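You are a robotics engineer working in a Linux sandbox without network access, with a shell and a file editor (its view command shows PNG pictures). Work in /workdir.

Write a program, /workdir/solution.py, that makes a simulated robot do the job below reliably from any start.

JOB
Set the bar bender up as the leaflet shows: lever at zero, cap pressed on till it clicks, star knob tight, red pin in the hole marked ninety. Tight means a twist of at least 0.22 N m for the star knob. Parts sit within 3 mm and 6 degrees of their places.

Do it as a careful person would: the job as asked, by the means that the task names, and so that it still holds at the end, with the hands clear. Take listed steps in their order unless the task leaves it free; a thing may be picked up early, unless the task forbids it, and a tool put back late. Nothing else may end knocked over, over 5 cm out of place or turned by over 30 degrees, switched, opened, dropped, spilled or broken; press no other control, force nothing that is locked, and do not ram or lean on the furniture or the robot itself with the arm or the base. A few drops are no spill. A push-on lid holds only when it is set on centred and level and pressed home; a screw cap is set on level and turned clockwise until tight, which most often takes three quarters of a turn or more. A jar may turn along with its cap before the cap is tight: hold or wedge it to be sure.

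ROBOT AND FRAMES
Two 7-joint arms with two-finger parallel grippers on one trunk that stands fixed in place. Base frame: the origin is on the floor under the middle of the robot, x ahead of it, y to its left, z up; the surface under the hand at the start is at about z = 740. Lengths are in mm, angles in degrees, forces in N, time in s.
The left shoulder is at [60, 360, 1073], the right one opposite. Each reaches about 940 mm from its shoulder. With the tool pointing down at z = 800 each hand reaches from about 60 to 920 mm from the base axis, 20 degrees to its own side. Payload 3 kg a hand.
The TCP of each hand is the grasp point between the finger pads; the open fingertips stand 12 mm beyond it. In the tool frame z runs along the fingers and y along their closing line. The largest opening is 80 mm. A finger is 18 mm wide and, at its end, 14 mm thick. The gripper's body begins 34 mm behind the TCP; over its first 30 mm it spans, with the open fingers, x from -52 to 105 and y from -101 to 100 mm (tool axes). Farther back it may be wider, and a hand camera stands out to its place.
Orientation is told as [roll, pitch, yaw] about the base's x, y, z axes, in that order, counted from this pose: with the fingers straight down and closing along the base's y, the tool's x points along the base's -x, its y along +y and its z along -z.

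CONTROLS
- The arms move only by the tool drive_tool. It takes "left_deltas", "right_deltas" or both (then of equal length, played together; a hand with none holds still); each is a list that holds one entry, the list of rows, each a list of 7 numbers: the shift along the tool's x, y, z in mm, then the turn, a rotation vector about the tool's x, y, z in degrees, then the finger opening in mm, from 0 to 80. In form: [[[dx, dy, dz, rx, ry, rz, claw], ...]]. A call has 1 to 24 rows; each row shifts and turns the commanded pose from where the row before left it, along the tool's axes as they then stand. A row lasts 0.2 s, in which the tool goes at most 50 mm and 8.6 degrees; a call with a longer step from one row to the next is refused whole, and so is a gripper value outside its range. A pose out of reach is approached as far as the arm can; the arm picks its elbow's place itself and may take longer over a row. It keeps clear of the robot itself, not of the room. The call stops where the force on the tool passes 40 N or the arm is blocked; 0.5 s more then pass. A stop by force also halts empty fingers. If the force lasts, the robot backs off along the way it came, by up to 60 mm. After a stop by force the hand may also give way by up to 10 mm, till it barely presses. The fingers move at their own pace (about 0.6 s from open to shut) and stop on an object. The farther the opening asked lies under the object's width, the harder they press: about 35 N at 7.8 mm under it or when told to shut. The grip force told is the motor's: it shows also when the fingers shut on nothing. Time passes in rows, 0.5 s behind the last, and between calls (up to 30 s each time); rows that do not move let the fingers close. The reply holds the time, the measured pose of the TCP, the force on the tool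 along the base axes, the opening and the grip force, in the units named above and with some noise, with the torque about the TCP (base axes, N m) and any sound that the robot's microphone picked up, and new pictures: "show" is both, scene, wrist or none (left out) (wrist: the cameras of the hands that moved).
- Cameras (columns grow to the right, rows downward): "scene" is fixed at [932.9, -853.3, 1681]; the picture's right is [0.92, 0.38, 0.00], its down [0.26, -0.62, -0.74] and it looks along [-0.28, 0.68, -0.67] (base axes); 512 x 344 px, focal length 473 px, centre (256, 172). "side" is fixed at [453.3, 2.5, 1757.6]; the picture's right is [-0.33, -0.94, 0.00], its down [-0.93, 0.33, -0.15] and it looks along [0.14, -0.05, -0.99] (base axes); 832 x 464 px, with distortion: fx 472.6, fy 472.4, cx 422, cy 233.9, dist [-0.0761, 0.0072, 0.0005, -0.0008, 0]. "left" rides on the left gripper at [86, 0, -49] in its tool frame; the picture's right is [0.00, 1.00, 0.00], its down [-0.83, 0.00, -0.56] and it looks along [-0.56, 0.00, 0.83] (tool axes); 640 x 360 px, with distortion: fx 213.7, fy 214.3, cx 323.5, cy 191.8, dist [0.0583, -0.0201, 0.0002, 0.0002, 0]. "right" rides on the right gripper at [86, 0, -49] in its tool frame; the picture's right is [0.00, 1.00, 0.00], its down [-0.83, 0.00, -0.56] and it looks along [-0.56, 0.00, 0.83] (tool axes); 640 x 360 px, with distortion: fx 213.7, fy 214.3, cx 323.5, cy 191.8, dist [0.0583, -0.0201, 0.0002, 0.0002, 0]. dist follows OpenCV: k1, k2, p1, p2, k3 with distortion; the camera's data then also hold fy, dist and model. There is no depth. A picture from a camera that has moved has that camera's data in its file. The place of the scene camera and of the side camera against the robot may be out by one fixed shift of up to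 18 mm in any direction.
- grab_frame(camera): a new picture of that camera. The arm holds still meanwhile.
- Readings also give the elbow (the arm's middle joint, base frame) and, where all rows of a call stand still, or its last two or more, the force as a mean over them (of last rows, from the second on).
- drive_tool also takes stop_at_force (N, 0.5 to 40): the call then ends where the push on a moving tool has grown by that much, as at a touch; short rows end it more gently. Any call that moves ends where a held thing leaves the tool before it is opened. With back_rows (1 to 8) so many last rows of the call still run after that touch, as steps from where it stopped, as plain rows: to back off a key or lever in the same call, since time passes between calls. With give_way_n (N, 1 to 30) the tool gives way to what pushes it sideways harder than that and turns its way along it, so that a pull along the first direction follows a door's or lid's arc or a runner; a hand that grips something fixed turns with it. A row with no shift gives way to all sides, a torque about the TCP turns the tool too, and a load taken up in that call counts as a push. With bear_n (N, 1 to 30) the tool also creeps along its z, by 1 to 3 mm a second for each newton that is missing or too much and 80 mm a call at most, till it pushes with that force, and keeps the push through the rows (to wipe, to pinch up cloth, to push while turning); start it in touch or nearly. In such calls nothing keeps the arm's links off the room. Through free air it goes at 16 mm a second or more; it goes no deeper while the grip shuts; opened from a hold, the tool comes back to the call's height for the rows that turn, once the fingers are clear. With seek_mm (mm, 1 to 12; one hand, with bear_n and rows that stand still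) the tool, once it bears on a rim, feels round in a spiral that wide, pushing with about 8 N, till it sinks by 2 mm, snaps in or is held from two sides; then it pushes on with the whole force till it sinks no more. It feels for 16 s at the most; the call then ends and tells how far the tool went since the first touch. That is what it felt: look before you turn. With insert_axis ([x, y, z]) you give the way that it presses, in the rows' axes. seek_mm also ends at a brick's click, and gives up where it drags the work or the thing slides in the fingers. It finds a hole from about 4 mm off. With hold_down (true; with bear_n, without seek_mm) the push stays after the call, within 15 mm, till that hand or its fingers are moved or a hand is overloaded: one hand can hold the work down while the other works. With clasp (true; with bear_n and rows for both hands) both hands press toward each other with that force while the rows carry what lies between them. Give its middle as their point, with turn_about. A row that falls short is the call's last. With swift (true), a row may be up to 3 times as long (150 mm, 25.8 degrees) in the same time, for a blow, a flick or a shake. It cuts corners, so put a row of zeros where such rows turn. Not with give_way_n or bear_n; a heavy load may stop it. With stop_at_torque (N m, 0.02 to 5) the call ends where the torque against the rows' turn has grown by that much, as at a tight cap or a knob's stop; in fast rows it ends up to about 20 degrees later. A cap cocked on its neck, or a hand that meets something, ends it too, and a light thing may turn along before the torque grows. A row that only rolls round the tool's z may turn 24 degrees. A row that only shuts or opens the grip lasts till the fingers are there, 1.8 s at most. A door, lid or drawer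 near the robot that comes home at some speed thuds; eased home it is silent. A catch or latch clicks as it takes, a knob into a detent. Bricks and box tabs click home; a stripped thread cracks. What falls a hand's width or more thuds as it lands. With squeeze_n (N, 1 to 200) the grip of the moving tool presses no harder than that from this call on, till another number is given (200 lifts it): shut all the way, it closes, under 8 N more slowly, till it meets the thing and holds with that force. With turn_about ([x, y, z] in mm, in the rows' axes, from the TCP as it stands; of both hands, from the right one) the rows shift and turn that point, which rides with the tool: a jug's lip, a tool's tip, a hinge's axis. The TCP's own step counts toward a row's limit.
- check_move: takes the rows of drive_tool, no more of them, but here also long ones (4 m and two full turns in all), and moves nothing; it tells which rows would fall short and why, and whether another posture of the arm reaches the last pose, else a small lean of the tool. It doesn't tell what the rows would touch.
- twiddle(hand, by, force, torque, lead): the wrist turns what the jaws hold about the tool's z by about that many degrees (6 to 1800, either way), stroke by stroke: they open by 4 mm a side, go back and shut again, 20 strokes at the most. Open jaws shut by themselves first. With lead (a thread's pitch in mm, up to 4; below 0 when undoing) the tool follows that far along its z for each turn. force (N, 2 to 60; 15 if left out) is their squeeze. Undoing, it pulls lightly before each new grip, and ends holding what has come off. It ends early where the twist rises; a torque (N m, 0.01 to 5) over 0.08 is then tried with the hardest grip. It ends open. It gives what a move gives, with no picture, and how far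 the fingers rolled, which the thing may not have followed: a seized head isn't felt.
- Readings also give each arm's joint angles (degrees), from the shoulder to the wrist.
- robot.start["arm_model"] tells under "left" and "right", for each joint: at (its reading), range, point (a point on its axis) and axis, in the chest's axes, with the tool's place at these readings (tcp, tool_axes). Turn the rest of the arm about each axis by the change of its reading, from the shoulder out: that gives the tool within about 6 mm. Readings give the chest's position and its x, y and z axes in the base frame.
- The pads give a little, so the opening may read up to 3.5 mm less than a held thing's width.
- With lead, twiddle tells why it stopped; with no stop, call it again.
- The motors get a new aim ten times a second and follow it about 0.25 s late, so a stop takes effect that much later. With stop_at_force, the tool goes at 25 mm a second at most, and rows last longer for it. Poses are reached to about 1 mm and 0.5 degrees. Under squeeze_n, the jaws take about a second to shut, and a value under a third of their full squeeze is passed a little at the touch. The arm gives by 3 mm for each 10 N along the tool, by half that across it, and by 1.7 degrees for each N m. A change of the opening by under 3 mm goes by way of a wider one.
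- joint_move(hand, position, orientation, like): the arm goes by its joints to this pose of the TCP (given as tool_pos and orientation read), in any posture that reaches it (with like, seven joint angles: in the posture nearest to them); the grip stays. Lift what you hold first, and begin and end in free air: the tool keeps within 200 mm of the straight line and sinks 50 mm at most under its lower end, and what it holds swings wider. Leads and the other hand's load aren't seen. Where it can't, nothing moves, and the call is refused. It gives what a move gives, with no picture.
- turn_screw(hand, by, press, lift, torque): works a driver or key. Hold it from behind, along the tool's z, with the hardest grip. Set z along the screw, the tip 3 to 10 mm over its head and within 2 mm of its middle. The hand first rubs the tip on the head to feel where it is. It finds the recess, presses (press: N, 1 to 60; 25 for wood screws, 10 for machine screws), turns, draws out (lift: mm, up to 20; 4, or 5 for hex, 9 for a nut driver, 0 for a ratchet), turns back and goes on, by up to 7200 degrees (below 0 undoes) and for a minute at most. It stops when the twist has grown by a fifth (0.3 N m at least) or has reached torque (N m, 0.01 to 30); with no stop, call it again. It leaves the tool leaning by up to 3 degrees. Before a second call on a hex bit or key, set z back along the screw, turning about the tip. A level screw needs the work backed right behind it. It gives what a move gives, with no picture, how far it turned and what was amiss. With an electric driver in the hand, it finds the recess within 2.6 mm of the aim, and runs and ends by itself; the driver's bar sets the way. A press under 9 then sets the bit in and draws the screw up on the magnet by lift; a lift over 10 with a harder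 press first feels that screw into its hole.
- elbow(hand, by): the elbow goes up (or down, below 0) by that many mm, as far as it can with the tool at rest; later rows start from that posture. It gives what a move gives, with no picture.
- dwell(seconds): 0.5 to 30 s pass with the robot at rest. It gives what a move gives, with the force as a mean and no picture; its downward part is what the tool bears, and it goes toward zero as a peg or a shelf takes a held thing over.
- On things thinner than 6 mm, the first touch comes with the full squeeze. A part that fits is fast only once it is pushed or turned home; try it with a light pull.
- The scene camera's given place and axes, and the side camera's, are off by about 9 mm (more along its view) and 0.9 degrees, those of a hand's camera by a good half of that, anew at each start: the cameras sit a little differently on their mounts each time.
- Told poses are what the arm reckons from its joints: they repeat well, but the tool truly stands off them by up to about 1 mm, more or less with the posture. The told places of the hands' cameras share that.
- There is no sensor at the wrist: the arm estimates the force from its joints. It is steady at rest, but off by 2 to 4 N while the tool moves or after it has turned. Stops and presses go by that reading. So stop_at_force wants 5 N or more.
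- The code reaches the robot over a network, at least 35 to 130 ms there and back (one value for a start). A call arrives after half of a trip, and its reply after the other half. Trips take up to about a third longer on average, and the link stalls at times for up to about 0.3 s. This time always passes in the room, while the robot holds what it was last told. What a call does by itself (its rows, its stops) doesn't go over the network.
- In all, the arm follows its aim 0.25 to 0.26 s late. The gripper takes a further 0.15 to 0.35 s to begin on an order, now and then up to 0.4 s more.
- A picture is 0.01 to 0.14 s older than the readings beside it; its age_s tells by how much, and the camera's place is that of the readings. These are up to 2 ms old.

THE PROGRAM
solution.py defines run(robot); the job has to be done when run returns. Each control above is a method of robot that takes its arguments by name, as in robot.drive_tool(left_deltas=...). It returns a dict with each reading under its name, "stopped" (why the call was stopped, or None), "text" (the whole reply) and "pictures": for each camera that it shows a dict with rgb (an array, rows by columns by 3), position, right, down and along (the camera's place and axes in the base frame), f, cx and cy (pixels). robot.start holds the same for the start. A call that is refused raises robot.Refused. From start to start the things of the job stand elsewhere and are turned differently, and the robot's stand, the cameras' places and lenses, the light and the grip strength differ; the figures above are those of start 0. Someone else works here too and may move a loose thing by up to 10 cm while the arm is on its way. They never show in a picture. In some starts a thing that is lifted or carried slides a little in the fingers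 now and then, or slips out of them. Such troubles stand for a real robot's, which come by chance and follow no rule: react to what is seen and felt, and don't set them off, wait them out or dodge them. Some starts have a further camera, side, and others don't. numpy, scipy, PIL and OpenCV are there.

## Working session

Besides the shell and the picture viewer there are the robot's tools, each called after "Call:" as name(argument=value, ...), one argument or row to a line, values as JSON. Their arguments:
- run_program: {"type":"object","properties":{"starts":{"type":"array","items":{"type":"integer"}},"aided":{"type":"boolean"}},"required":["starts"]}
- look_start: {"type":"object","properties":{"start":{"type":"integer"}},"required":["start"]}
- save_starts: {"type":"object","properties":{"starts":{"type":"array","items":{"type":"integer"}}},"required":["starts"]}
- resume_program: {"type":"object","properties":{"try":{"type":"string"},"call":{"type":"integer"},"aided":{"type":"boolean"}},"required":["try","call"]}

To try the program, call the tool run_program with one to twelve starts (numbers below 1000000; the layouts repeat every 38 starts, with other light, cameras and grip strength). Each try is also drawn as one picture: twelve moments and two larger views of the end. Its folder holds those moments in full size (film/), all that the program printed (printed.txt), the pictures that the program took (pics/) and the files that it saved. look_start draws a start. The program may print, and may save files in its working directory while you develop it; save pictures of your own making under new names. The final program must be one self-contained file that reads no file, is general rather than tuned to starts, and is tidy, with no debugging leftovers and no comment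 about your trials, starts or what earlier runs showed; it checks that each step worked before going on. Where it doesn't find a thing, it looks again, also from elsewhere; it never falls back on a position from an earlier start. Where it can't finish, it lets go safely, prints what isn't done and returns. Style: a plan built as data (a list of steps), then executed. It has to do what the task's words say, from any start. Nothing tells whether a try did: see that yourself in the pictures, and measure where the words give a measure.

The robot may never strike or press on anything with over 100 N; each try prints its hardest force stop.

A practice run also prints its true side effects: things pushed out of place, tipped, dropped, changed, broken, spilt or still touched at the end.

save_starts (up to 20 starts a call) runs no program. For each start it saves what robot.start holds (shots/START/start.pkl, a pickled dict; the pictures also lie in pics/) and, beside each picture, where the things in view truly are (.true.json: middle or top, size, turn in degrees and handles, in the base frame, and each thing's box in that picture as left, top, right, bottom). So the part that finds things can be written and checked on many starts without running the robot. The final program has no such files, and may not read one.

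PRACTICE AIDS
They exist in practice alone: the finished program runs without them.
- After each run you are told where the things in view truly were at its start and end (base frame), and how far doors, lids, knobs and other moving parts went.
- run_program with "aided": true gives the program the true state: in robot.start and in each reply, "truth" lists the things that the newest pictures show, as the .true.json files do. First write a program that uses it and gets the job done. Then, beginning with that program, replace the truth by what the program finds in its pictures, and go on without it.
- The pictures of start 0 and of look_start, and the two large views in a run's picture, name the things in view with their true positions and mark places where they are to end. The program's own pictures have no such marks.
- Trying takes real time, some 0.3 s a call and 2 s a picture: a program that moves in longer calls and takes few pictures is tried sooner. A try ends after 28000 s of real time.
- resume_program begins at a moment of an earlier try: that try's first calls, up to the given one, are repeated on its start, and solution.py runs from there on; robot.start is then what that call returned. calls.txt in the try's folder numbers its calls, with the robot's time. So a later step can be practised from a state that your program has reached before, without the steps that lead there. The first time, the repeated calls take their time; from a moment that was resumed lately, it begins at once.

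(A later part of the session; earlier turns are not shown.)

```bash
cd /workdir; cat src/30_vision.py
```

```text
# ---------------------------------------------------------------- pictures

CAMERA_MOUNT = shift(86, 0, -49) @ turn(y=-34.22) @ turn(z=90)
GAMMA = 1.8
CONTRASTS = np.array([(0.25, 0.5, 0.25), (1.5, -1.5, 0), (0, -1, 1)])  # brightness, red and blue against green


@lru_cache
def finger_solids(opening, spare=0.0):
    """Both fingers in the tool frame: the pad, the slanted neck and the root of each."""
    solids = []
    for side in (0, 180):
        place = turn(z=side) @ shift(y=opening / 2) @ pose_of(np.c_[Y, Z, X], 0)
        solids += [Solid(rectangle(14 + 2 * spare, 18 + 2 * spare, 7, 3), -9 - spare, 9 + spare, place=place),
                   Solid([(8 - spare, -6), (13 - spare, -34), (27 + spare, -34), (27 + spare, -20), (14 + spare, -2)],
                         -10.5 - spare, 10.5 + spare, place=place)]
    return solids


def ramp(value, zero, one):
    return np.clip((value - zero) / (one - zero), 0, 1)


class View:
    """A hand camera's picture, placed by the tool's pose and the camera's mount."""

    def __init__(self, picture, tool, mount, opening):
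        self.focal = np.array([picture["f"], picture.get("fy", picture["f"])])
        self.centre = np.array([picture["cx"], picture["cy"]])
        self.distortion = np.array(picture.get("dist", np.zeros(5)), float)
        self.rgb = np.asarray(picture["rgb"])
        self.size = np.array(self.rgb.shape[1::-1])
        self.light = ((self.rgb + 20.0) ** GAMMA).astype(np.uint16)
        self.tool, self.mount = tool, mount
        self.fingers = finger_solids(opening, spare=1.5)
        self.set_scene([])

    def set_scene(self, placed):
        """Takes note of the shapes, each with its pose, that may stand in the way."""
        self.screens = [(None, inv(self.tool), finger, 0.0) for finger in self.fingers]
        self.screens += [(shape, inv(pose), solid, -1.2) for shape, pose in placed for solid in shape.solids]
        self.bounds = np.array([[*apply(inv(frame), solid.middle), solid.radius] for _, frame, solid, _ in self.screens])

    @property
    def eye(self):
        return apply(self.tool, self.mount[:3, 3])

    @cached_property
    def colours(self):
        """How much each pixel has of each of COLOURS, judged against the wood; last, if it is free of the fingers."""
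        red, green, blue = np.log(cv2.GaussianBlur(np.float32(self.rgb), (0, 0), 0.8) + 8).transpose(2, 0, 1)
        light, warm, cold = green, red - green, blue - green
        wood = (np.abs(warm - 0.2) < 0.15) & (np.abs(cold + 0.5) < 0.23)
        if wood.sum() > 2000:
            light, warm, cold = (plane - np.median(plane[wood]) for plane in (light, warm, cold))
        else:
            light, warm, cold = light - np.median(light), warm - 0.2, cold + 0.42
        neutral = ramp(cold, 0.12, 0.24) * ramp(warm, 0.0, -0.08) * ramp(warm, -0.38, -0.3)
        dark, glare = ramp(light, -0.55, -1.15), ramp(np.float32(self.rgb[..., 0]), 220, 245)
        black = np.maximum(dark * ramp(cold, -0.15, 0.1) * ramp(abs(warm), 0.35, 0.25), neutral * ramp(light, 0.5, -0.4))
        planes = {
            "red": ramp(warm, 0.2, 0.45),
            "blue": ramp(warm, -0.26, -0.36),
            "black": black,
            "dark": np.maximum(dark, 0.7 * black),
            "white": neutral * ramp(light, -0.6, 0),
            "grey": neutral * ramp(light, -1.0, -0.6),
            "pale": neutral * ramp(light, -1.4, -0.9),
            "yellow": ramp(cold - 0.3 * np.minimum(light, 0) - 0.15 * glare, -0.1, -0.3) * ramp(warm, 0.3, 0.2),
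            "brass": np.maximum(ramp(cold, 0.1, -0.1) * ramp(warm, 0.3, 0.2), glare),
            "brown": ramp(warm, 0, 0.05) * ramp(warm, 0.3, 0.2) * ramp(cold, -0.25, -0.15),
            "shade": ramp(light, -0.1, -0.8),
            "lit": 1 - dark,
            "wood": ramp(cold, 0.22, 0.12) * ramp(warm, 0.3, 0.2),
        }
        contrast = np.abs(green - np.log(cv2.medianBlur(np.uint8(self.rgb[..., 1]), 121) + 8.0))
        planes["odd"] = 0.35 + 0.65 * np.max([1 - planes["wood"], planes["yellow"], ramp(contrast, 0.15, 0.5)], 0)
        free = np.ones(light.shape, np.float32)
        for finger in self.fingers:
            cv2.fillConvexPoly(free, cv2.convexHull(self.project(apply(self.tool, finger.corners)).astype(np.int32)), 0)
        return np.array([np.uint8(255 * plane * free) for plane in (*map(planes.get, COLOURS), free)])

    def sample(self, points, colours):
        """How much of these colours lies at these points; nothing where they are out of sight."""
        pixels = self.project(points)
        column, row = np.moveaxis(np.clip(pixels.round(), 0, self.size - 1).astype(int), -1, 0)
        return np.float32(self.colours[colours, row, column]) / 255 * self.frames(pixels)

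    def fineness(self, points):
        """Pixels to the millimetre at these points."""
        return self.focal[0] / norm(points - self.eye, axis=-1)

    def project(self, points):
        camera = self.tool @ self.mount
        local = (points - camera[:3, 3]) @ camera[:3, :3]
        depth = np.maximum(local[..., 2], 1e-2)
        x, y = local[..., 0] / depth, local[..., 1] / depth
        k1, k2, p1, p2, k3 = self.distortion
        r2 = np.minimum(x * x + y * y, 3.5)
        gain = 1 + r2 * (k1 + r2 * (k2 + r2 * k3)) + 2 * np.clip(p1 * y + p2 * x, -0.1, 0.1)
        return np.stack([x * gain + p2 * r2, y * gain + p1 * r2], -1) * self.focal + self.centre

    def frames(self, pixels):
        return ((pixels > 3) & (pixels < self.size - 4)).all(-1)

    def shows(self, points, owner):
        """Which of these points of a shape are in the picture and hidden by nothing else."""
        seen = self.frames(self.project(points))
        if not seen.any():
            return seen
        middle = points.mean(0)
        sight, offsets = self.eye - middle, self.bounds[:, :3] - middle
        passing = norm(offsets - np.clip(offsets @ sight / (sight @ sight), 0, 1)[:, None] * sight, axis=1)
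        for index in np.flatnonzero(passing < self.bounds[:, 3] + norm(points - middle, axis=1).max()):
            shape, frame, solid, skin = self.screens[index]
            if shape is not owner:
                seen &= ~solid.hides(apply(frame, points), apply(frame, self.eye), skin)
        return seen

    def draw(self, middles, spans):
        """Pixels, normals and lengths that these bits of edge have in the picture."""
        pixels = self.project(middles)
        along = (self.project(middles + 0.1 * spans) - pixels) * 10
        return pixels, unit(along[:, ::-1] * (1, -1)), norm(along, axis=1)

    def snap(self, pixels, normals, reach):
        """Offset and strength of the likeliest edge within reach along each normal."""
        offsets = np.arange(-reach - 3, reach + 3.1, 0.5)
        lines = pixels[:, None] + normals[:, None] * offsets[:, None]
        sideways = (normals[:, ::-1] * (1, -1))[:, None]
        profile = sum(cv2.remap(self.light, (lines + k * sideways).astype(np.float32), None, cv2.INTER_LINEAR,
                                borderMode=cv2.BORDER_REPLICATE).astype(np.float32) for k in (-1, 0, 1))
        contrasts = profile / profile.mean(1, keepdims=True) / GAMMA @ CONTRASTS.T
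        slope = 2 * norm(gaussian_filter1d(contrasts, 1.6, axis=1, order=1, mode="nearest"), axis=2)
        before, here, after = slope[:, 5:-7], slope[:, 6:-6], slope[:, 7:-5]
        peaks = offsets[6:-6] + 0.25 * (before - after) / np.minimum(before - 2 * here + after, -1e-9)
        strength = np.where((here >= before) & (here > after), here, 0)
        best = (np.sqrt(strength) * np.exp(-0.7 * (offsets[6:-6] / reach) ** 2)).argmax(1)
        rows = np.arange(len(pixels))
        return np.clip(peaks[rows, best], -reach - 1, reach + 1), strength[rows, best]


# ---------------------------------------------------------------- fitting shapes to pictures

@dataclass
class Match:
    """Edge points of a shape paired with the edges found beside them in one view."""
    view: View
    points: np.ndarray
    found: np.ndarray
    normals: np.ndarray
    weights: np.ndarray

    def misses(self, pose):
        return ((self.view.project(apply(pose, self.points)) - self.found) * self.normals).sum(1)


def match_edges(shape, pose, view, reach):
    points, spans = shape.seen_edges(pose, view)
    if len(points) < 5:
        return None
    pixels, normals, lengths = view.draw(apply(pose, points), spans @ pose[:3, :3].T)
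    offsets, strengths = view.snap(pixels, normals, reach)
    weights = ramp(strengths, 0.015, 0.09) * np.minimum(lengths / 3, 1)
    return Match(view, points, pixels + normals * offsets[:, None], normals, weights)


def robust_solve(misses, weights, start, leeway, scale):
    """The parameters with the least misses, where gross misses count little and `leeway` is their prior spread."""
    values = np.array(start, float)
    base = misses(values)
    slopes = np.array([(misses(values + step) - base) / 0.01 for step in 0.01 * np.eye(len(values))]).T
    prior = np.diag((0.7 / np.maximum(leeway, 1e-4)) ** 2)
    change = np.zeros(len(values))
    for spread in scale * np.array([4, 2, 1.5, 1, 1, 1]):
        trust = weights / (1 + ((base + slopes @ change) / spread) ** 2) ** 2
        change = -np.linalg.solve(slopes.T * trust @ slopes + prior, slopes.T @ (trust * base) + prior @ values)
    return values + change


def fit(shape, pose, views, leeway, reaches=(6, 4, 2, 2), frame=np.eye(4)):
    """Moves the shape, by about `leeway` along and round the frame's axes, till its edges lie on those seen."""
    def moved(by):
        return frame @ nudged(local, by[:6]) @ turn(z=by[6])

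    step, local, leeway = np.zeros(7), inv(frame) @ pose, (*leeway, shape.spin)
    for reach in reaches:
        matches = [m for m in (match_edges(shape, moved(step), view, reach) for view in views) if m]
        if not matches:
            break
        step = robust_solve(lambda by: np.concatenate([m.misses(moved(by)) for m in matches]),
                            np.concatenate([m.weights for m in matches]), step, leeway, 0.5 * reach)
    spin = yaw_of(inv(pose) @ moved(step)) if shape.is_round else 0
    return moved(step) @ turn(z=-spin)


def colour_score(amounts, colours):
    """The mean amount of the right colour, with every colour of the shape counted about alike."""
    weights = np.bincount(colours)[colours] ** -0.7
    return amounts @ weights / weights.sum()


def rate(shape, pose, views):
    """From 0 to 1: how well the pictures bear out that the shape stands so."""
    scores, weights = [0.0], [0.01]
    for view in views:
        points, spans = shape.seen_edges(pose, view)
        spots, colours, share = shape.seen_spots(pose, view)
        if len(points) < 5 or len(spots) < 3:
            continue
        pixels, normals, lengths = view.draw(apply(pose, points), spans @ pose[:3, :3].T)
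        fineness = view.fineness(apply(pose, points))
        offsets, strengths = view.snap(pixels, normals, 2)
        support = ramp(strengths, 0.015, 0.06) * np.exp(-(offsets / (0.8 + 0.4 * fineness)) ** 2)
        colour = colour_score(view.sample(apply(pose, spots), colours), colours)
        scores.append(np.average(support, weights=lengths) * (0.2 + 0.8 * colour))
        weights.append(fineness.mean() * share ** 2)
    return np.average(scores, weights=weights)


# ---------------------------------------------------------------- finding things

FLAT = (15, 15, 0, 0, 0, 10)
PROPPED = (15, 15, 8, 12, 12, 12)
TUMBLED = (15, 15, 15, 25, 25, 25)
HELD = (3, 0.3, 0.5, 0.3, 0.3, 3)
SLID = (8, 0.5, 8, 1, 15, 10)
CERTAIN, SURE, FAINT = 0.58, 0.38, 0.25


class Chart:
    """A grid over a part of the table."""

    def __init__(self, x=(300, 1060), y=(-660, 660), cell=3.0):
        grid = np.meshgrid(np.arange(*x, cell), np.arange(*y, cell), [0.0], indexing="ij")
        self.points, self.cell = np.stack(grid, -1)[:, :, 0], cell
        self.wanted = np.ones(self.points.shape[:2], bool)

    def paint(self, views, colour, z):
        """How much of a colour the level plane at z has in each cell, and which cells were seen."""
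        points = self.points + z * Z
        amount, seen = np.zeros((2, *self.wanted.shape), np.float32)
        for view in views:
            found, free = view.sample(points, np.array([COLOURS.index(colour), -1])[:, None, None])
            weight = view.fineness(points) ** 6
            amount += weight * found
            seen += weight * free
        return amount / np.maximum(seen, 1e-9), seen > 0

    def peaks(self, scores, apart, count):
        """The cells of the highest separate peaks."""
        size = 2 * int(apart / self.cell) + 1
        highest = scores >= cv2.dilate(scores, np.ones((size, size), np.uint8))
        cells = np.argwhere(highest & self.wanted & (scores > 0.02))
        return [tuple(cell) for cell in cells[np.argsort(-scores[tuple(cells.T)])[:count]]]


def best_views(views, point, shape, count):
    """The views that show the point, and the room round it, in most detail."""
    around = point + at_height([(0, 0), *circle(22, corners=6)], 0)
    shown = [(view.shows(around, shape), view) for view in views]
    worth = [(view.fineness(point) * seen.mean() ** 3, view) for seen, view in shown
             if seen[0] and view.fineness(point) > 0.42]
    return [view for _, view in sorted(worth, key=lambda entry: -entry[0])[:count]]


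def best_of(rated):
    return max(rated, key=lambda entry: entry[0], default=(0.0, None))


def fit_nearby(shape, pose, view):
    """The best rating and pose that fits in one view reach, from round a rough pose and where the colours match."""
    moves = list(itertools.product((0, -7, 7), (0, -7, 7), [0]))
    points, colours, _ = shape.seen_spots(pose, view)
    if len(set(colours)) > 1:
        few = (colours != np.bincount(colours).argmax()) | (np.arange(len(colours)) % 3 == 0)
        grid = np.array(list(itertools.product(range(-28, 29, 4), repeat=3)))
        points, colours = apply(pose, points[few]), colours[few]
        scores = np.concatenate([colour_score(view.sample(points + some[:, None], colours), colours)
                                 for some in np.array_split(grid, 45)])
        moves += list(grid[np.argsort(-scores)[:5]])
    fits = [fit(shape, shift(*move) @ pose, [view], (15, 15, 8, 0.7, 0.7, 4), (10, 7, 5, 3, 2)) for move in moves]
    return best_of((rate(shape, fitted, [view]) * shape.seen_spots(fitted, view)[2] ** 0.25, fitted) for fitted in fits)


def find_fixture(fixture, view, z):
    """The rating and pose of a large thing, found by the pattern of colours that it makes on the table."""
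    chart, half = Chart(cell=4), 64
    painted = {colour: chart.paint([view], colour, z) for colour in {colour for colour, _ in fixture.pattern}}
    scores = np.ones((len(fixture.yaws), *chart.wanted.shape), np.float32)
    for score, yaw in zip(scores, fixture.yaws):
        for colour, patch in fixture.pattern:
            kernel = np.zeros((2 * half + 1, 2 * half + 1), np.float32)
            cells = apply(turn(z=yaw), at_height(patch - fixture.middle, 0))[:, 1::-1] / chart.cell + half
            cv2.fillConvexPoly(kernel, cells.round().astype(np.int32), 1)
            amount, seen = painted[colour]
            score *= 0.15 + 0.85 * cv2.filter2D(np.where(seen, amount, 0.6), -1, kernel / kernel.sum())
    found = []
    for cell, flip in itertools.product(chart.peaks(scores.max(0), 40, 2), fixture.flips):
        yaw = fixture.yaws[scores[(slice(None), *cell)].argmax()] + flip
        pose = shift(*chart.points[cell][:2], z) @ turn(z=yaw) @ inv(shift(*fixture.middle))
        found.append(fit_nearby(fixture.shape, pose, view))
    return best_of(found)


def refit(shape, pose, views, likely, possible, frame=np.eye(4), plausible=lambda pose: True):
    """The rating and pose after a fit within the likely leeway, or within the possible one if that is clearly better."""
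    near = fit(shape, pose, views, likely, frame=frame)
    far = fit(shape, near, views, possible, frame=frame)
    return best_of([(rate(shape, near, views), near), ((rate(shape, far, views) - 0.08) * plausible(far), far)])


def cap_the_right_way_round(pose, views):
    """The cap's pose, turned end for end if the views show its bore, darker than the rim, to be at the other end."""
    def brightness(view, radius, z):
        pixels = view.project(apply(pose, at_height(circle(radius), z)))
        return cv2.remap(np.float32(view.rgb[..., 0]) + 1, np.float32(pixels[None]), None, cv2.INTER_LINEAR)

    evidence = 0.0
    for view, (z, way) in itertools.product(views, ((0, -1), (CAP_HEIGHT, 1))):
        facing = way * unit(view.eye - apply(pose, z * Z)) @ pose[:3, 2]
        if facing > 0.15 and view.shows(apply(pose, at_height(circle(8), z)), CAP).all():
            rim = np.percentile(brightness(view, 8, z), 25)
            middle = np.percentile([brightness(view, radius, z) for radius in (1.5, 3.5)], 15)
            evidence -= way * facing * np.clip(np.log(rim / middle) - 0.08, -0.12, 0.3)
    return pose if evidence >= 0 else pose @ shift(z=CAP_HEIGHT) @ UPSIDE_DOWN


def likeness(shape, pose, moves, views, colour):
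    """For each move of the shape: how well the views have its colours within its outline, and not round it."""
    scores, count = np.zeros(len(moves)), 0.3
    for view in views:
        points, colours, share = shape.seen_spots(pose, view)
        if share > 0.3 and len(points) > 2:
            inside = view.sample(apply(pose, points) + moves[:, None], colours)
            halo = view.sample(apply(pose, shape.halo(pose, view)) + moves[:, None], COLOURS.index(colour))
            scores += colour_score(inside, colours) * share ** 0.2 * (1 - 0.7 * halo.sum(1) / max(1, halo.shape[1]))
            count += 1
    return scores / count


def guesses(thing, rest, views, chart, z):
    """Yields scored rough poses of a thing that rests in this way at height z, from the spots of its telling colour."""
    resting = thing.resting(rest.attitude)
    cue = apply(resting, rest.cue)
    amount, _ = chart.paint(views, rest.colour, z + cue[2])
    blur = 0.6 * rest.size / chart.cell
    spots = cv2.GaussianBlur(amount, (0, 0), blur) - cv2.GaussianBlur(amount, (0, 0), 2 * blur)
    reach = np.linspace(-0.6, 0.6, 7) * rest.size
    offsets = np.array(list(itertools.product(rest.slide or reach, reach, [0.0])))
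    for cell in chart.peaks(spots, rest.size, min(40, 360 // len(rest.yaws))):
        place = shift(*chart.points[cell][:2], z)
        near, options = best_views(views, apply(place, cue * Z), thing.shape, 2), []
        for yaw in rest.yaws if near else ():
            pose, moves = place @ turn(z=yaw) @ shift(*-cue[:2]) @ resting, apply(turn(z=yaw), offsets)
            scores = likeness(thing.shape, pose, moves, near, rest.colour) - 0.001 * norm(moves, axis=1)
            options.append((scores.max() * spots[cell] ** 0.5, shift(*moves[scores.argmax()]) @ pose))
        yield from sorted(options, key=lambda option: -option[0])[:3]


def sightings(thing, rest, views, chart, z):
    """Yields the ratings and poses of the likeliest guesses, fitted to the views that show them best."""
    for _, pose in sorted(guesses(thing, rest, views, chart, z), key=lambda guess: -guess[0])[:12]:
        near = best_views(views, apply(pose, rest.cue), thing.shape, 3)
        fits = [fit(thing.shape, pose, near, FLAT, reaches) for reaches in ((5, 3, 2), (12, 7, 4, 2))]
        yield best_of((rate(thing.shape, fitted, near), fitted) for fitted in fits)


def tumblings(thing, near, views, floor):
    """Yields the ratings and poses of a thing with its cue near a point, tumbled about till it covers its colours."""
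    def fittest(turns, places, groups, count):
        clouds = points @ turns.inv().as_matrix() + places[:, None]
        scores = sum(colour_score(view.sample(clouds, colours), colours) for view in views)
        scores = (scores - ramp(clouds[..., 2].min(1), floor, floor - 15)).reshape(groups, -1)
        chosen = (np.argsort(-scores)[:, :count] + np.arange(groups)[:, None] * scores.shape[1]).ravel()
        return turns[chosen], places[chosen]

    shape, cue, random = thing.shape, np.array(thing.rests[-1].cue), np.random.default_rng(0)
    spots = random.permutation(shape.spots[shape.spots[:, 6] != COLOURS.index("shade")])[:80]
    points, colours = spots[:, :3] - cue, SIDE_COLOURS[spots[:, 6].astype(int)]
    radii = np.sqrt((points ** 2).sum(1).mean() - (points ** 2).mean(0))
    turns, places = fittest(Rotation.random(8000, random), random.normal(near, 8, (8000, 3)), 1, 24)
    for spread in (8, 6, 4, 3, 2, 1):
        parents = np.repeat(np.arange(len(places)), 150)
        twists, moves = random.normal(0, spread, (2, len(parents), 3))
        turns, places = fittest(turns[parents] * Rotation.from_rotvec(twists / radii), places[parents] + moves / 2,
                                len(places), 1)
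    for rotation, place in zip(turns.as_matrix(), places):
        pose = fit(shape, pose_of(rotation, place) @ shift(*-cue), views, TUMBLED, (8, 6, 4, 3, 2, 2))
        yield rate(shape, pose, views), pose
```

```bash
cd /workdir; cat src/40_arm.py
```

```text
# ---------------------------------------------------------------- the arms

FINGERS_DOWN = turn(y=180)
FINGERTIP = 12.0
WIDE_OPEN = 80.0
UPPER_ARM, FOREARM, FOLDED = 326.5, 392.5, 235.0
EASY_JOINTS = [-27, -31, 0, 150, 0, 61, -27]
EASY_RANGES = ((-85, 85), (-80, 80), (-75, 75), (10, 170), (-100, 100), (-25, 170))  # of the first six joints


def tool_pose(position, yaw=0.0, lean=0.0):
    """Fingers down, turned by `yaw`; a positive lean tips the hand over to its camera's side."""
    return shift(*position) @ turn(z=yaw) @ turn(y=-lean) @ FINGERS_DOWN


@dataclass
class Posture:
    wrist: np.ndarray
    spare: float  # how much farther out or in the wrist could go
    bend: float   # how much the hand could straighten before the wrist would have to flip over
    roll: float   # of the last joint, from the middle of its range

    @property
    def is_possible(self):
        return self.spare > 4 and self.bend > -5 and abs(self.roll) < 154

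    @property
    def strain(self):
        return 2 * (ramp(self.spare, 40, 4) + ramp(self.bend, 10, -5) + ramp(abs(self.roll), 120, 154))


class Link:
    """Calls the robot and keeps its newest readings and all that it heard."""

    def __init__(self, robot):
        self.robot = robot
        self.readings = dict(robot.start)
        self.sounds = ""

    def call(self, control, **arguments):
        try:
            reply = getattr(self.robot, control)(**arguments)
        except self.robot.Refused as refusal:
            raise Setback(f"{control} was refused: {refusal}") from refusal
        self.readings.update(reply)
        self.sounds += str(reply.get("heard", ""))
        return reply


class Arm:
    """One arm with its gripper and camera. Its poses are the told ones plus the calibrated offset."""

    def __init__(self, link, side):
        self.link, self.side = link, side
        self.outward = 1 if side == "left" else -1
        start = link.robot.start
        chest = pose_of(np.transpose(start["chest axes"]), start["chest position"])
        self.shoulder = apply(chest, start["arm_model"][side]["point"][0])
        self.mount, self.offset = CAMERA_MOUNT, np.zeros(3)
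        self.aim, self.claw = self.pose, WIDE_OPEN
        self.hold = None
        self.shunned = []

    def reading(self, name):
        return np.array(self.link.readings[f"{self.side}_{name}"], float)

    @property
    def pose(self):
        rotation = Rotation.from_euler("xyz", self.reading("orientation"), degrees=True).as_matrix()
        return pose_of(rotation, self.reading("tool_pos") + self.offset) @ FINGERS_DOWN

    @property
    def opening(self):
        return float(self.reading("gripper_width"))

    def still_holds(self):
        return self.opening > 0.6 * self.hold.width

    def posture(self, pose):
        """How the arm would stand for a pose of the tool, with its elbow up."""
        axis, flange = pose[:3, 2], apply(pose, (0, 0, -207))
        wrist = flange + 88 * unit(self.shoulder - flange)
        for _ in range(3):
            x, y, z = wrist - self.shoulder
            span, outward = math.hypot(x, y, z), np.array([x, y, 0]) / math.hypot(x, y)
            fold = math.acos(min(1, (span ** 2 + FOREARM ** 2 - UPPER_ARM ** 2) / (2 * span * FOREARM)))
            slope = math.asin(z / span) - fold - 0.21
            dip = math.atan2(axis[2], axis @ outward)
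            forearm = math.cos(max(slope, dip + 0.5)) * outward + math.sin(max(slope, dip + 0.5)) * Z
            ahead = unit(forearm - axis * (forearm @ axis))
            wrist = flange - 88 * ahead
        roll = np.degrees(np.arctan2(-ahead @ pose[:3, 1], -ahead @ pose[:3, 0])) + 45 * self.outward
        sideways = math.asin(abs(axis[0] * outward[1] - axis[1] * outward[0]))
        span = norm(wrist - self.shoulder)
        return Posture(wrist, min(UPPER_ARM + FOREARM - span, span - FOLDED),
                       math.degrees(slope - dip - 0.8 * sideways), (roll + 180) % 360 - 180)

    def is_twisted(self):
        """Whether the arm has wound itself into a posture far from the one with its elbow up."""
        return not all(low < angle < high for angle, (low, high) in zip(self.reading("joint angles"), EASY_RANGES))

    def go_by_joints(self, position):
        """Goes to a position with the fingers straight down, in an easy posture."""
        self.link.call("joint_move", hand=self.side, position=(position - self.offset).tolist(),
                       orientation=[0.0, 0.0, 0.0], like=EASY_JOINTS)
        self.aim = self.pose

    def shuns(self, pose):
        """Whether a pose much like this one has been found wanting."""
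        return any(norm((pose - other)[:2, 3]) < 15 and norm((pose - other)[:3, :3]) < 0.4 for other in self.shunned)

    def can_visit(self, *goals):
        """Asks the robot whether the hand gets to these poses in turn; shuns the first that it would fall short of."""
        poses = [self.aim]
        for goal in goals:
            poses += self.between(poses[-1], goal, (1 / 3, 2 / 3, 1))
            reply = self.link.call("check_move", **self.rows(poses[1:]))
            if f"row {len(poses) - 1}:" in reply["text"]:
                self.shunned.append(goal)
                return False
        return True

    def between(self, start, goal, shares):
        """Poses on the way from start to goal, turning the way round that the last joint allows."""
        swing = turn(*unit(np.cross(start[:3, 2], goal[:3, 2])) * angle_between(start[:3, 2], goal[:3, 2]))
        spin = yaw_of(inv(start) @ inv(swing) @ goal)
        spin += 360 * round((self.posture(start).roll - self.posture(goal).roll - spin) / 360)
        step = np.r_[goal[:3, 3] - start[:3, 3], rotation_vector(swing)]
        return [nudged(start, step * share) @ turn(z=spin * share) for share in shares]

    def track(self, start, goal, pace, ease=True):
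        """The poses, one for each row, that lead to the goal at `pace` mm a row at most."""
        probe = self.between(start, goal, (0, 0.1))
        step = 10 * step_between(*probe)
        rows = max(norm(step[:3]) / pace, norm(step[3:]) / 7.5, 1)
        shares = np.linspace(0, 1, int(np.ceil(rows * (1.35 if ease else 1))) + 1)[1:]
        if ease:
            shares -= 0.33 * np.sin(2 * np.pi * shares) / (2 * np.pi)
        return self.between(start, goal, shares)

    def rows(self, poses):
        steps = [inv(before) @ after for before, after in zip([self.aim, *poses], poses)]
        rows = [[*step[:3, 3], *rotation_vector(step), self.claw] for step in steps]
        return {f"{self.side}_deltas": [np.round(rows, 4).tolist()]}

    def drive(self, poses, **options):
        """Goes through the poses, a row for each, and returns the last reply."""
        for first in range(0, len(poses), 24):
            stretch = poses[first:first + 24]
            reply = self.link.call("drive_tool", **self.rows(stretch), **options)
            self.aim = stretch[-1]
            miss = step_between(self.aim, self.pose)
            if reply["stopped"] or "bear_n" in options or norm(miss[:3]) > 12 or norm(miss[3:]) > 3:
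                self.aim = self.pose
                break
        return reply

    def move(self, *goals, pace=45.0):
        """Moves through free air by way of the goals, and allows for the error left in the moves that follow."""
        poses = [self.aim]
        for goal in goals:
            if goal is goals[-1] or norm(step_between(poses[-1], goal)) > 0.1:
                poses += self.track(poses[-1], goal, pace)
        reply = self.drive(poses[1:])
        miss = step_between(goals[-1], self.pose)
        if reply["stopped"] or norm(miss[:3]) > 9 or norm(miss[3:]) > 2.5:
            self.aim = self.pose
            if not reply["stopped"]:
                self.shunned.append(goals[-1])
            raise Setback(reply["stopped"] or f"the {self.side} hand fell short by {norm(miss[:3]):.0f} mm")
        self.aim = nudged(self.aim, miss * (1 if norm(miss) > 2 else 0.6))

    def creep(self, goal, force):
        """Goes to the goal, very slowly at both ends, or till it is pushed with this force; tells if it got there."""
        length = max(norm((goal - self.aim)[:3, 3]), 1)
        marks = [0]
        while marks[-1] < length:
            marks.append(marks[-1] + (4 if 3 < marks[-1] < length - 7 else 1))
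        poses = self.between(self.aim, goal, np.minimum(marks[1:], length) / length)
        return not self.drive(poses, stop_at_force=force)["stopped"]

    def rise(self, height):
        """Goes straight up, out of any touch, and takes its aim afresh from where it then stands."""
        self.drive(self.track(self.aim, shift(z=height) @ self.aim, 10))
        self.aim = self.pose

    def pause(self, rows=1, **options):
        return self.drive([self.aim] * rows, **options)

    def set_claw(self, opening, squeeze=200):
        self.claw = min(opening, WIDE_OPEN)
        self.pause(2, squeeze_n=squeeze)

    def unwind(self):
        """Rolls the hand back to the middle of the last joint's range."""
        by = (self.reading("joint angles")[6] + 45) * self.outward
        self.drive([self.aim @ turn(z=angle) for angle in np.linspace(0, by, int(abs(by) / 20) + 2)[1:]])

    def look(self):
        return self.view_of(self.pause(2, show="wrist"))

    def view_of(self, reply):
        return View(reply["pictures"][self.side], self.pose, self.mount, self.opening)
```

```bash
cd /workdir; cat src/50_bench.py
```

```text
# ---------------------------------------------------------------- the bench and the room on it

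GRIPPER = [box((-22, 22), (-103, 103), (-60, -32)), box((-32, 32), (-105, 105), (-125, -60)),
           box((-56, -25), (-20, 20), (-85, -43)), box((25, 80), (-15, 15), (-100, -68)),
           box((72, 92), (-24, 24), (-85, -45)), box((92, 108), (-24, 24), (-85, -53))]
HAND_BODY = np.vstack([solid.surface(5)[0] for solid in GRIPPER])
BALL = unit(np.random.default_rng(0).normal(size=(300, 3)))
MARGINS = (0.5, 1.5, 3, 5, 8, 12, 20)


@lru_cache
def finger_points(opening):
    return np.vstack([np.vstack([solid.surface(2.5)[0], solid.corners]) for solid in finger_solids(opening)])


@lru_cache
def skin_points(shape):
    return np.vstack([solid.surface(3)[0] for solid in shape.solids])


def hand_points(arm, pose, opening):
    """Points on the fingers, the gripper and the wrist."""
    return np.vstack([apply(pose, finger_points(round(opening))), apply(pose, HAND_BODY),
                      arm.posture(pose).wrist + 75 * BALL])


class Relief:
    """How high things stand over each square millimetre of the table, kept in tenths of a millimetre."""
    CORNER = np.array([150, -850])

    def __init__(self, floor, clouds):
        heights = np.full((1150, 1700), round(10 * floor), np.uint16)
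        for cloud in sorted(clouds, key=lambda points: points[:, 2].max()):
            outline = cv2.convexHull((cloud[:, :2] - self.CORNER)[:, ::-1].round().astype(np.int32))
            cv2.fillConvexPoly(heights, outline, round(10 * cloud[:, 2].max()))
        self.levels = [cv2.dilate(heights, cv2.getStructuringElement(cv2.MORPH_ELLIPSE, (2 * int(margin) + 1,) * 2))
                       for margin in MARGINS]

    def under(self, points, margin=MARGINS[0]):
        """The greatest height within `margin` of each point."""
        heights = self.levels[MARGINS.index(margin)]
        cells = np.clip((points[..., :2] - self.CORNER).round().astype(int), 0, np.array(heights.shape) - 1)
        return heights[cells[..., 0], cells[..., 1]] / 10

    def room(self, points):
        """How far the points could shift sideways before they met something; 0 if they do so already."""
        for margin in reversed(MARGINS):
            points = points[points[:, 2] < self.under(points, margin)]
            if not len(points):
                return margin
        return 0


class Bench:
    """What is known about the things on the table."""

    def __init__(self):
        self.plate = self.leaflet = None
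        self.poses = {}
        self.last_seen = {}

    @property
    def floor(self):
        return self.plate[2, 3] - PLATE_THICKNESS

    def placed(self):
        return [(PLATE, self.plate), (LEAFLET, self.leaflet), *((t.shape, pose) for t, pose in self.poses.items())]

    def relief(self, *without):
        left_out = [LEAFLET, *(thing.shape for thing in without)]
        clouds = [apply(pose, solid.corners) for shape, pose in self.placed() if shape not in left_out
                  for solid in shape.solids]
        clouds += [apply(self.leaflet, at_height(rectangle(198 - front, 426, (198 + front) / 2), 2 * front + 10))
                   for front in range(-3, 133, 3)]
        return Relief(self.floor, clouds)

    def forget(self, thing):
        if thing in self.poses:
            self.last_seen[thing] = thing.shape.middle(self.poses.pop(thing))

    def seat(self, thing):
        return (self.poses[thing.carrier] if thing.carrier else self.plate) @ thing.seat

    def is_seated(self, thing):
        """Whether the part is known to be down on its post, dowels or hole."""
        if thing not in self.poses:
            return False
        off = inv(self.seat(thing)) @ self.poses[thing]
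        askew = thing is STOP_BLOCK and abs(off[0, 1]) > 0.1
        return norm(off[:2, 3]) < 2.5 and -2.5 < off[2, 3] < thing.proud + 2.5 and tilt_of(off) < 5 and not askew

    def loose(self):
        return [thing for thing in self.poses if not (thing.grips and self.is_seated(thing))]

    def in_the_way(self, thing):
        """The loose parts that this one would cover or hem in once it is in its place."""
        cover = Relief(self.floor, [apply(self.seat(thing), solid.corners) for solid in thing.shape.solids])
        return [other for other in self.loose() if other is not thing and other.grips
                and cover.room(apply(self.poses[other], skin_points(other.shape)) + 3 * Z) < MARGINS[-1]]

    def free_spots(self, relief):
        """Open places on the table that both hands get to, the best first."""
        chart = Chart((380, 720), (-440, 440), cell=10)
        free = (relief.under(chart.points, 8) < self.floor + 1).astype(np.uint8)
        clearance = np.minimum(cv2.distanceTransform(free, cv2.DIST_L2, 3) * chart.cell, 110)
        points = chart.points[clearance > 35]
        costs = norm(points - (500, 0, 0), axis=1) - 2 * clearance[clearance > 35]
        return spread_out(points[np.argsort(costs)] + self.floor * Z, 80, 3)

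    def gap(self, thing, pose):
        """How far a thing in this pose would be from the nearest other one; below 0 if it would cut into it."""
        points = apply(pose, skin_points(thing.shape))
        return min(solid.distances(apply(inv(place), points)).min()
                   for shape, place in self.placed() if shape is not thing.shape for solid in shape.solids)

    def is_propped(self, thing, pose):
        """Whether a thing in this pose would lean on another one."""
        return abs(self.gap(thing, pose)) < 3 and thing.shape.heights(pose)[0] > self.floor - 2.5

    def settle(self, thing, pose, views):
        """The rating and pose of a loose thing, fitted to the views. It may lean only where something props it."""
        return refit(thing.shape, pose, views, FLAT, PROPPED, plausible=lambda leaning: self.is_propped(thing, leaning))

    def find_propped(self, thing, hints, views):
        """The best rating and pose of a thing that leans on another one, near one of a few rough poses."""
        places = spread_out((apply(pose, thing.rests[-1].cue) for pose in hints), 25, 3)
        return best_of((rating - 0.08, pose) for place in places
                       for rating, pose in tumblings(thing, place, views, self.floor) if self.is_propped(thing, pose))

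    def note(self, thing, rating, pose):
        if rating > SURE:
            self.poses[thing] = pose
        return rating > SURE

    def find(self, thing, views, near=None, fallen=False):
        """Looks for a thing in the views, near a point or anywhere, and notes its pose. Tells if it was seen."""
        for view in views:
            view.set_scene(self.placed())
        chart = Chart() if near is None else Chart(*((value - 220, value + 220) for value in near[:2]), cell=2)
        holder = [PIN_BLOCK] if thing is ANGLE_PIN else []
        heights, found = self.relief(thing, *holder).under(chart.points) - self.floor, []
        for rest, rise in itertools.product(thing.rests, (0, PLATE_THICKNESS)) if fallen else [(thing.rests[0], 0)]:
            chart.wanted = heights < 2 * rise + 1
            found += sightings(thing, rest, views, chart, self.floor + rise)
        poses = [pose for _, pose in sorted(found, key=lambda sighting: -sighting[0])]
        possible = (pose for pose in poses if self.gap(thing, pose) > -3.5 or (holder and tilt_of(pose) < 5))
        rating, pose = best_of(
            self.settle(thing, pose, best_views(views, apply(pose, thing.rests[0].cue), thing.shape, 3))
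            for pose in itertools.islice(possible, 6 if fallen else 1))
        if fallen and rating < CERTAIN:
            rating, pose = best_of([(rating, pose), self.find_propped(thing, poses, views)])
        if thing is RETAINING_CAP and thing in self.last_seen and rating > SURE:
            pose = cap_the_right_way_round(pose, views)
        trace("find", thing.name, rating, pose, fallen, ("truth", thing, pose))
        return self.note(thing, rating, pose)

    def follow(self, thing, views):
        """Corrects a thing's pose from fresh views, also if it has been moved. Tells if the last of them shows it."""
        known = self.poses[thing]
        rating, pose = self.settle(thing, known, views)
        trace("follow", thing.name, rating, rate(thing.shape, pose, views[-1:]), step_between(known, pose), ("truth", thing, pose))
        return (rate(thing.shape, pose, views[-1:]) > FAINT and self.note(thing, rating, pose)
                or self.find(thing, views[-1:], apply(known, thing.rests[0].cue)))

    def find_on_seat(self, thing, views):
        """Looks for a part on its seat or part of the way down to it, and notes its pose. Tells if it was seen."""
        def best_fit(starts, leeway, doubt):
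            starts = sorted(starts, key=lambda start: -rate(thing.shape, start, views))[:3]
            poses = [fit(thing.shape, start, views, leeway) for start in starts]
            return best_of((rate(thing.shape, pose, views) - doubt, pose) for pose in poses)

        seat = self.seat(thing)
        down = best_fit([seat @ shift(z=rise) @ turn(z=yaw) for rise in {0, thing.proud} for yaw in thing.rests[0].yaws],
                        (0.15, 0.15, thing.proud / 3, 0, 0, 10), 0)
        caught = best_fit([down[1] @ shift(z=rise) for rise in np.arange(thing.entry, 0, -4)], PROPPED, 0.2)
        rating, pose = best_of([down, caught])
        trace("on seat", thing.name, down[0], caught[0], step_between(seat, pose), ("truth", thing, pose))
        return self.note(thing, rating, pose)


# ---------------------------------------------------------------- choosing grasps and ways

LEANS = (0, 10, -10, 20, -20, -30, 34, -42, -51)
TAKING_GAPS, LEAVING_GAPS = (9, 6, 4, 2.5), (4, 2.5)
TIP_CLEARANCE = 2.8


@dataclass
class Pinch:
    """Where, along which line and how far apart the pads meet a part."""
    place: np.ndarray
    closing: np.ndarray
    width: float
    cost: float = 0


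@dataclass
class Hold:
    """A part in the fingers."""
    thing: Thing
    pose: np.ndarray  # in the tool's frame
    width: float


@dataclass
class Stance:
    """A pose of a hand round a part, the opening that its fingers have room for there, and how awkward it is."""
    arm: Arm
    pose: np.ndarray
    width: float
    opening: float
    cost: float


@dataclass
class Transfer:
    """A way to take a part and to set it down at `goal`."""
    take: Stance
    leave: Stance
    goal: np.ndarray
    cost: float


def cheapest(options):
    return min(filter(None, options), key=lambda option: option.cost, default=None)


def stance(arm, relief, pose, width, gaps):
    """Judges a pose of the hand with the fingers one of `gaps` off a part; None if it can't be taken."""
    slant = tilt_of(pose @ FINGERS_DOWN)
    if slant > 53 or arm.shuns(pose):
        return None
    posture = arm.posture(pose)
    if not (posture.is_possible and arm.posture(shift(z=90) @ pose).is_possible):
        return None
    strain = posture.strain + abs(posture.roll - 45 * arm.outward) / 200 + slant / 8 + 40 * abs(pose[2, 1])
    options = []
    for gap in gaps:
        opening = min(width + 2 * gap, WIDE_OPEN)
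        room = relief.room(hand_points(arm, pose, opening))
        if room:
            options.append(Stance(arm, pose, width, opening, strain + 12 / room + 2 * (gaps[0] / gap - 1)))
        if room == MARGINS[-1]:
            break
    return cheapest(options)


def proper_pinches(thing, pose):
    return [Pinch(apply(pose, thing.pinch), (pose @ turn(z=yaw))[:3, 1], width) for yaw, width in thing.grips]


def makeshift_pinches(thing, pose):
    """Yields level pinches across the middle of a part, which are good enough to fetch it out of a corner."""
    points = apply(pose, skin_points(thing.shape))
    for yaw in FULL_TURN:
        frame = shift(*points.mean(0)) @ turn(z=yaw_of(pose @ ON_ITS_SIDE) + yaw)
        along, across, _ = apply(inv(frame), points).T
        low, high = np.percentile(across[np.abs(along) < 9], (0, 100))
        if high - low < 60:
            yield Pinch(apply(frame, (low + high) / 2 * Y), frame[:3, 1], round(high - low), 16 if yaw % 90 else 6)


def takes(arm, relief, thing, pose, lean, pinches=proper_pinches):
    """Yields the stances in which the hand can pinch a part, with the fingertips clear of its support and its foot."""
    for pinch in pinches(thing, pose):
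        if abs(pinch.closing[2]) > 0.45:
            continue
        ahead = unit(np.cross(pinch.closing, Z))
        frame = pose_of(np.c_[ahead, pinch.closing, np.cross(ahead, pinch.closing)], pinch.place)
        tool = frame @ tool_pose((0, 0, 0), lean=lean) @ shift(z=-3)
        tips = finger_points(pinch.width + 2 * TAKING_GAPS[0])
        if tool[:3, 2] @ pose[:3, 2] < 0.1 and not pinch.cost:
            tool = shift(*pose[:3, 2] * max(0, TIP_CLEARANCE - apply(inv(pose) @ tool, tips)[:, 2].min())) @ tool
        tips = apply(tool, tips)
        support = max(thing.shape.heights(pose)[0], relief.under(tips).min())
        tool = shift(z=np.clip(support + TIP_CLEARANCE - tips[:, 2].min(), 0, 10)) @ tool
        held = apply(inv(tool) @ pose, skin_points(thing.shape))
        if all(solid.distances(held).min() > 0 for solid in GRIPPER + finger_solids(pinch.width + 2 * TAKING_GAPS[-1])):
            take = stance(arm, relief, tool, pinch.width, TAKING_GAPS)
            if take:
                yield replace(take, cost=take.cost + pinch.cost)


def best_transfer(arms, relief, thing, pose, goal):
    """The least awkward way to take a part from its pose to the goal, or None."""
    best = None
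    for lean, arm in itertools.product(LEANS, arms):
        if best and best.cost < abs(lean) / 4 + 1.2:
            continue
        leaves = {}
        for take, yaw in itertools.product(takes(arm, relief, thing, pose, lean), thing.alike):
            turned = goal @ turn(z=yaw)
            tool = turned @ inv(pose) @ take.pose
            key = (take.width, (tool[:3] * (100, 100, 100, 1)).round().astype(int).tobytes())
            if key not in leaves:
                leaves[key] = stance(arm, relief, tool, take.width, LEAVING_GAPS)
            if leaves[key]:
                cost = take.cost + leaves[key].cost + norm((tool - take.pose)[:3, 0]) / 3
                best = cheapest([best, Transfer(take, leaves[key], turned, cost)])
    return best


def set_downs(bench, relief, take, hold):
    """Yields the ways to set a part down on the open table; the more it is righted by that, the less they cost."""
    thing = hold.thing
    righting = np.degrees(np.arctan2(-hold.pose[0, 2], -hold.pose[2, 2]))
    leans = {float(np.clip(righting, -1.5 * most, most)) for most in (0, 20, 28, 34, 40)}
    for (rank, spot), lean, yaw in itertools.product(enumerate(bench.free_spots(relief)), leans, range(0, 360, 30)):
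        tool = tool_pose(spot, yaw, lean)
        lowest = min(thing.shape.heights(tool @ hold.pose)[0],
                     apply(tool, finger_points(WIDE_OPEN))[:, 2].min() - TIP_CLEARANCE)
        tool = shift(z=bench.floor - lowest) @ tool
        goal, leave = tool @ hold.pose, stance(take.arm, relief, tool, hold.width, LEAVING_GAPS)
        points = apply(goal, skin_points(thing.shape))
        if leave and points[:, 0].min() > 350 and relief.room(points + Z) >= 12:
            tilt, heading = tilt_of(goal), angle_between(goal[:3, 2] * (1, 1, 0), X)
            left_to_do = tilt / 3 if tilt < thing.steady else 30 + abs(tilt - 88) / 2 + heading / 15
            yield Transfer(take, leave, goal, take.cost + leave.cost + rank + left_to_do)


def best_detour(arms, bench, thing):
    """The best way to bring a part to where, and closer to how, it can be taken for its seat; or None."""
    relief, pose, kinds = bench.relief(thing), bench.poses[thing], {}
    for lean, arm, pinches in itertools.product(LEANS, arms, (proper_pinches, makeshift_pinches)):
        for take in takes(arm, relief, thing, pose, lean, pinches):
            forward, sideways, _ = pose[:3, 2] @ take.pose[:3, :3]
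            kind = (arm, lean, forward > -0.01) if abs(sideways) < 0.2 else (arm, sideways > 0)
            kinds[kind] = cheapest([kinds.get(kind), take])
    options = [option for take in kinds.values()
               for option in set_downs(bench, relief, take, Hold(thing, inv(take.pose) @ pose, take.width))]
    for option in sorted(options, key=lambda option: option.cost):
        yaw_matters = thing is BENDING_LEVER and tilt_of(option.goal) < thing.steady
        if not yaw_matters or best_transfer(arms, relief, thing, level(option.goal), bench.seat(thing)):
            return option
    return None


def route(arm, relief, goal):
    """Waypoints to the goal on which the hand and its load pass clear of everything."""
    start = arm.aim
    load = apply(arm.hold.pose, skin_points(arm.hold.thing.shape)) if arm.hold else np.zeros((0, 3))

    def clear(a, b):
        count = int(norm(step_between(a, b) * (1, 1, 1, 3, 3, 3)) / 15) + 2
        return all(arm.posture(pose).spare > 0 and
                   relief.room(np.vstack([hand_points(arm, pose, arm.opening), apply(pose, load)]) - 9 * Z) >= 8
                   for pose in arm.between(a, b, np.linspace(0, 1, count)))

    if norm((goal - start)[:2, 3]) < 10 and clear(start, goal):
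        return [goal]
    lowest = TABLE_Z + (100 if arm.hold else 120)
    ways = sorted(itertools.product(range(0, 260, 15), (0, 60, 130, 220)), key=lambda way: 3 * way[0] + way[1])
    for rise, back in ways:
        over_start, over_goal = (shift(z=max(0, lowest + rise - pose[2, 3])) @ pose for pose in (start, goal))
        detour = [shift(x=-back) @ pose for pose in arm.between(over_start, over_goal, (0.15, 0.85)) if back]
        high = [over_start, *detour, over_goal]
        if all(clear(a, b) for a, b in zip(high, high[1:])):
            return [*high, goal]
    arm.shunned.append(goal)
    raise Setback(f"no clear way for the {arm.side} hand")
```

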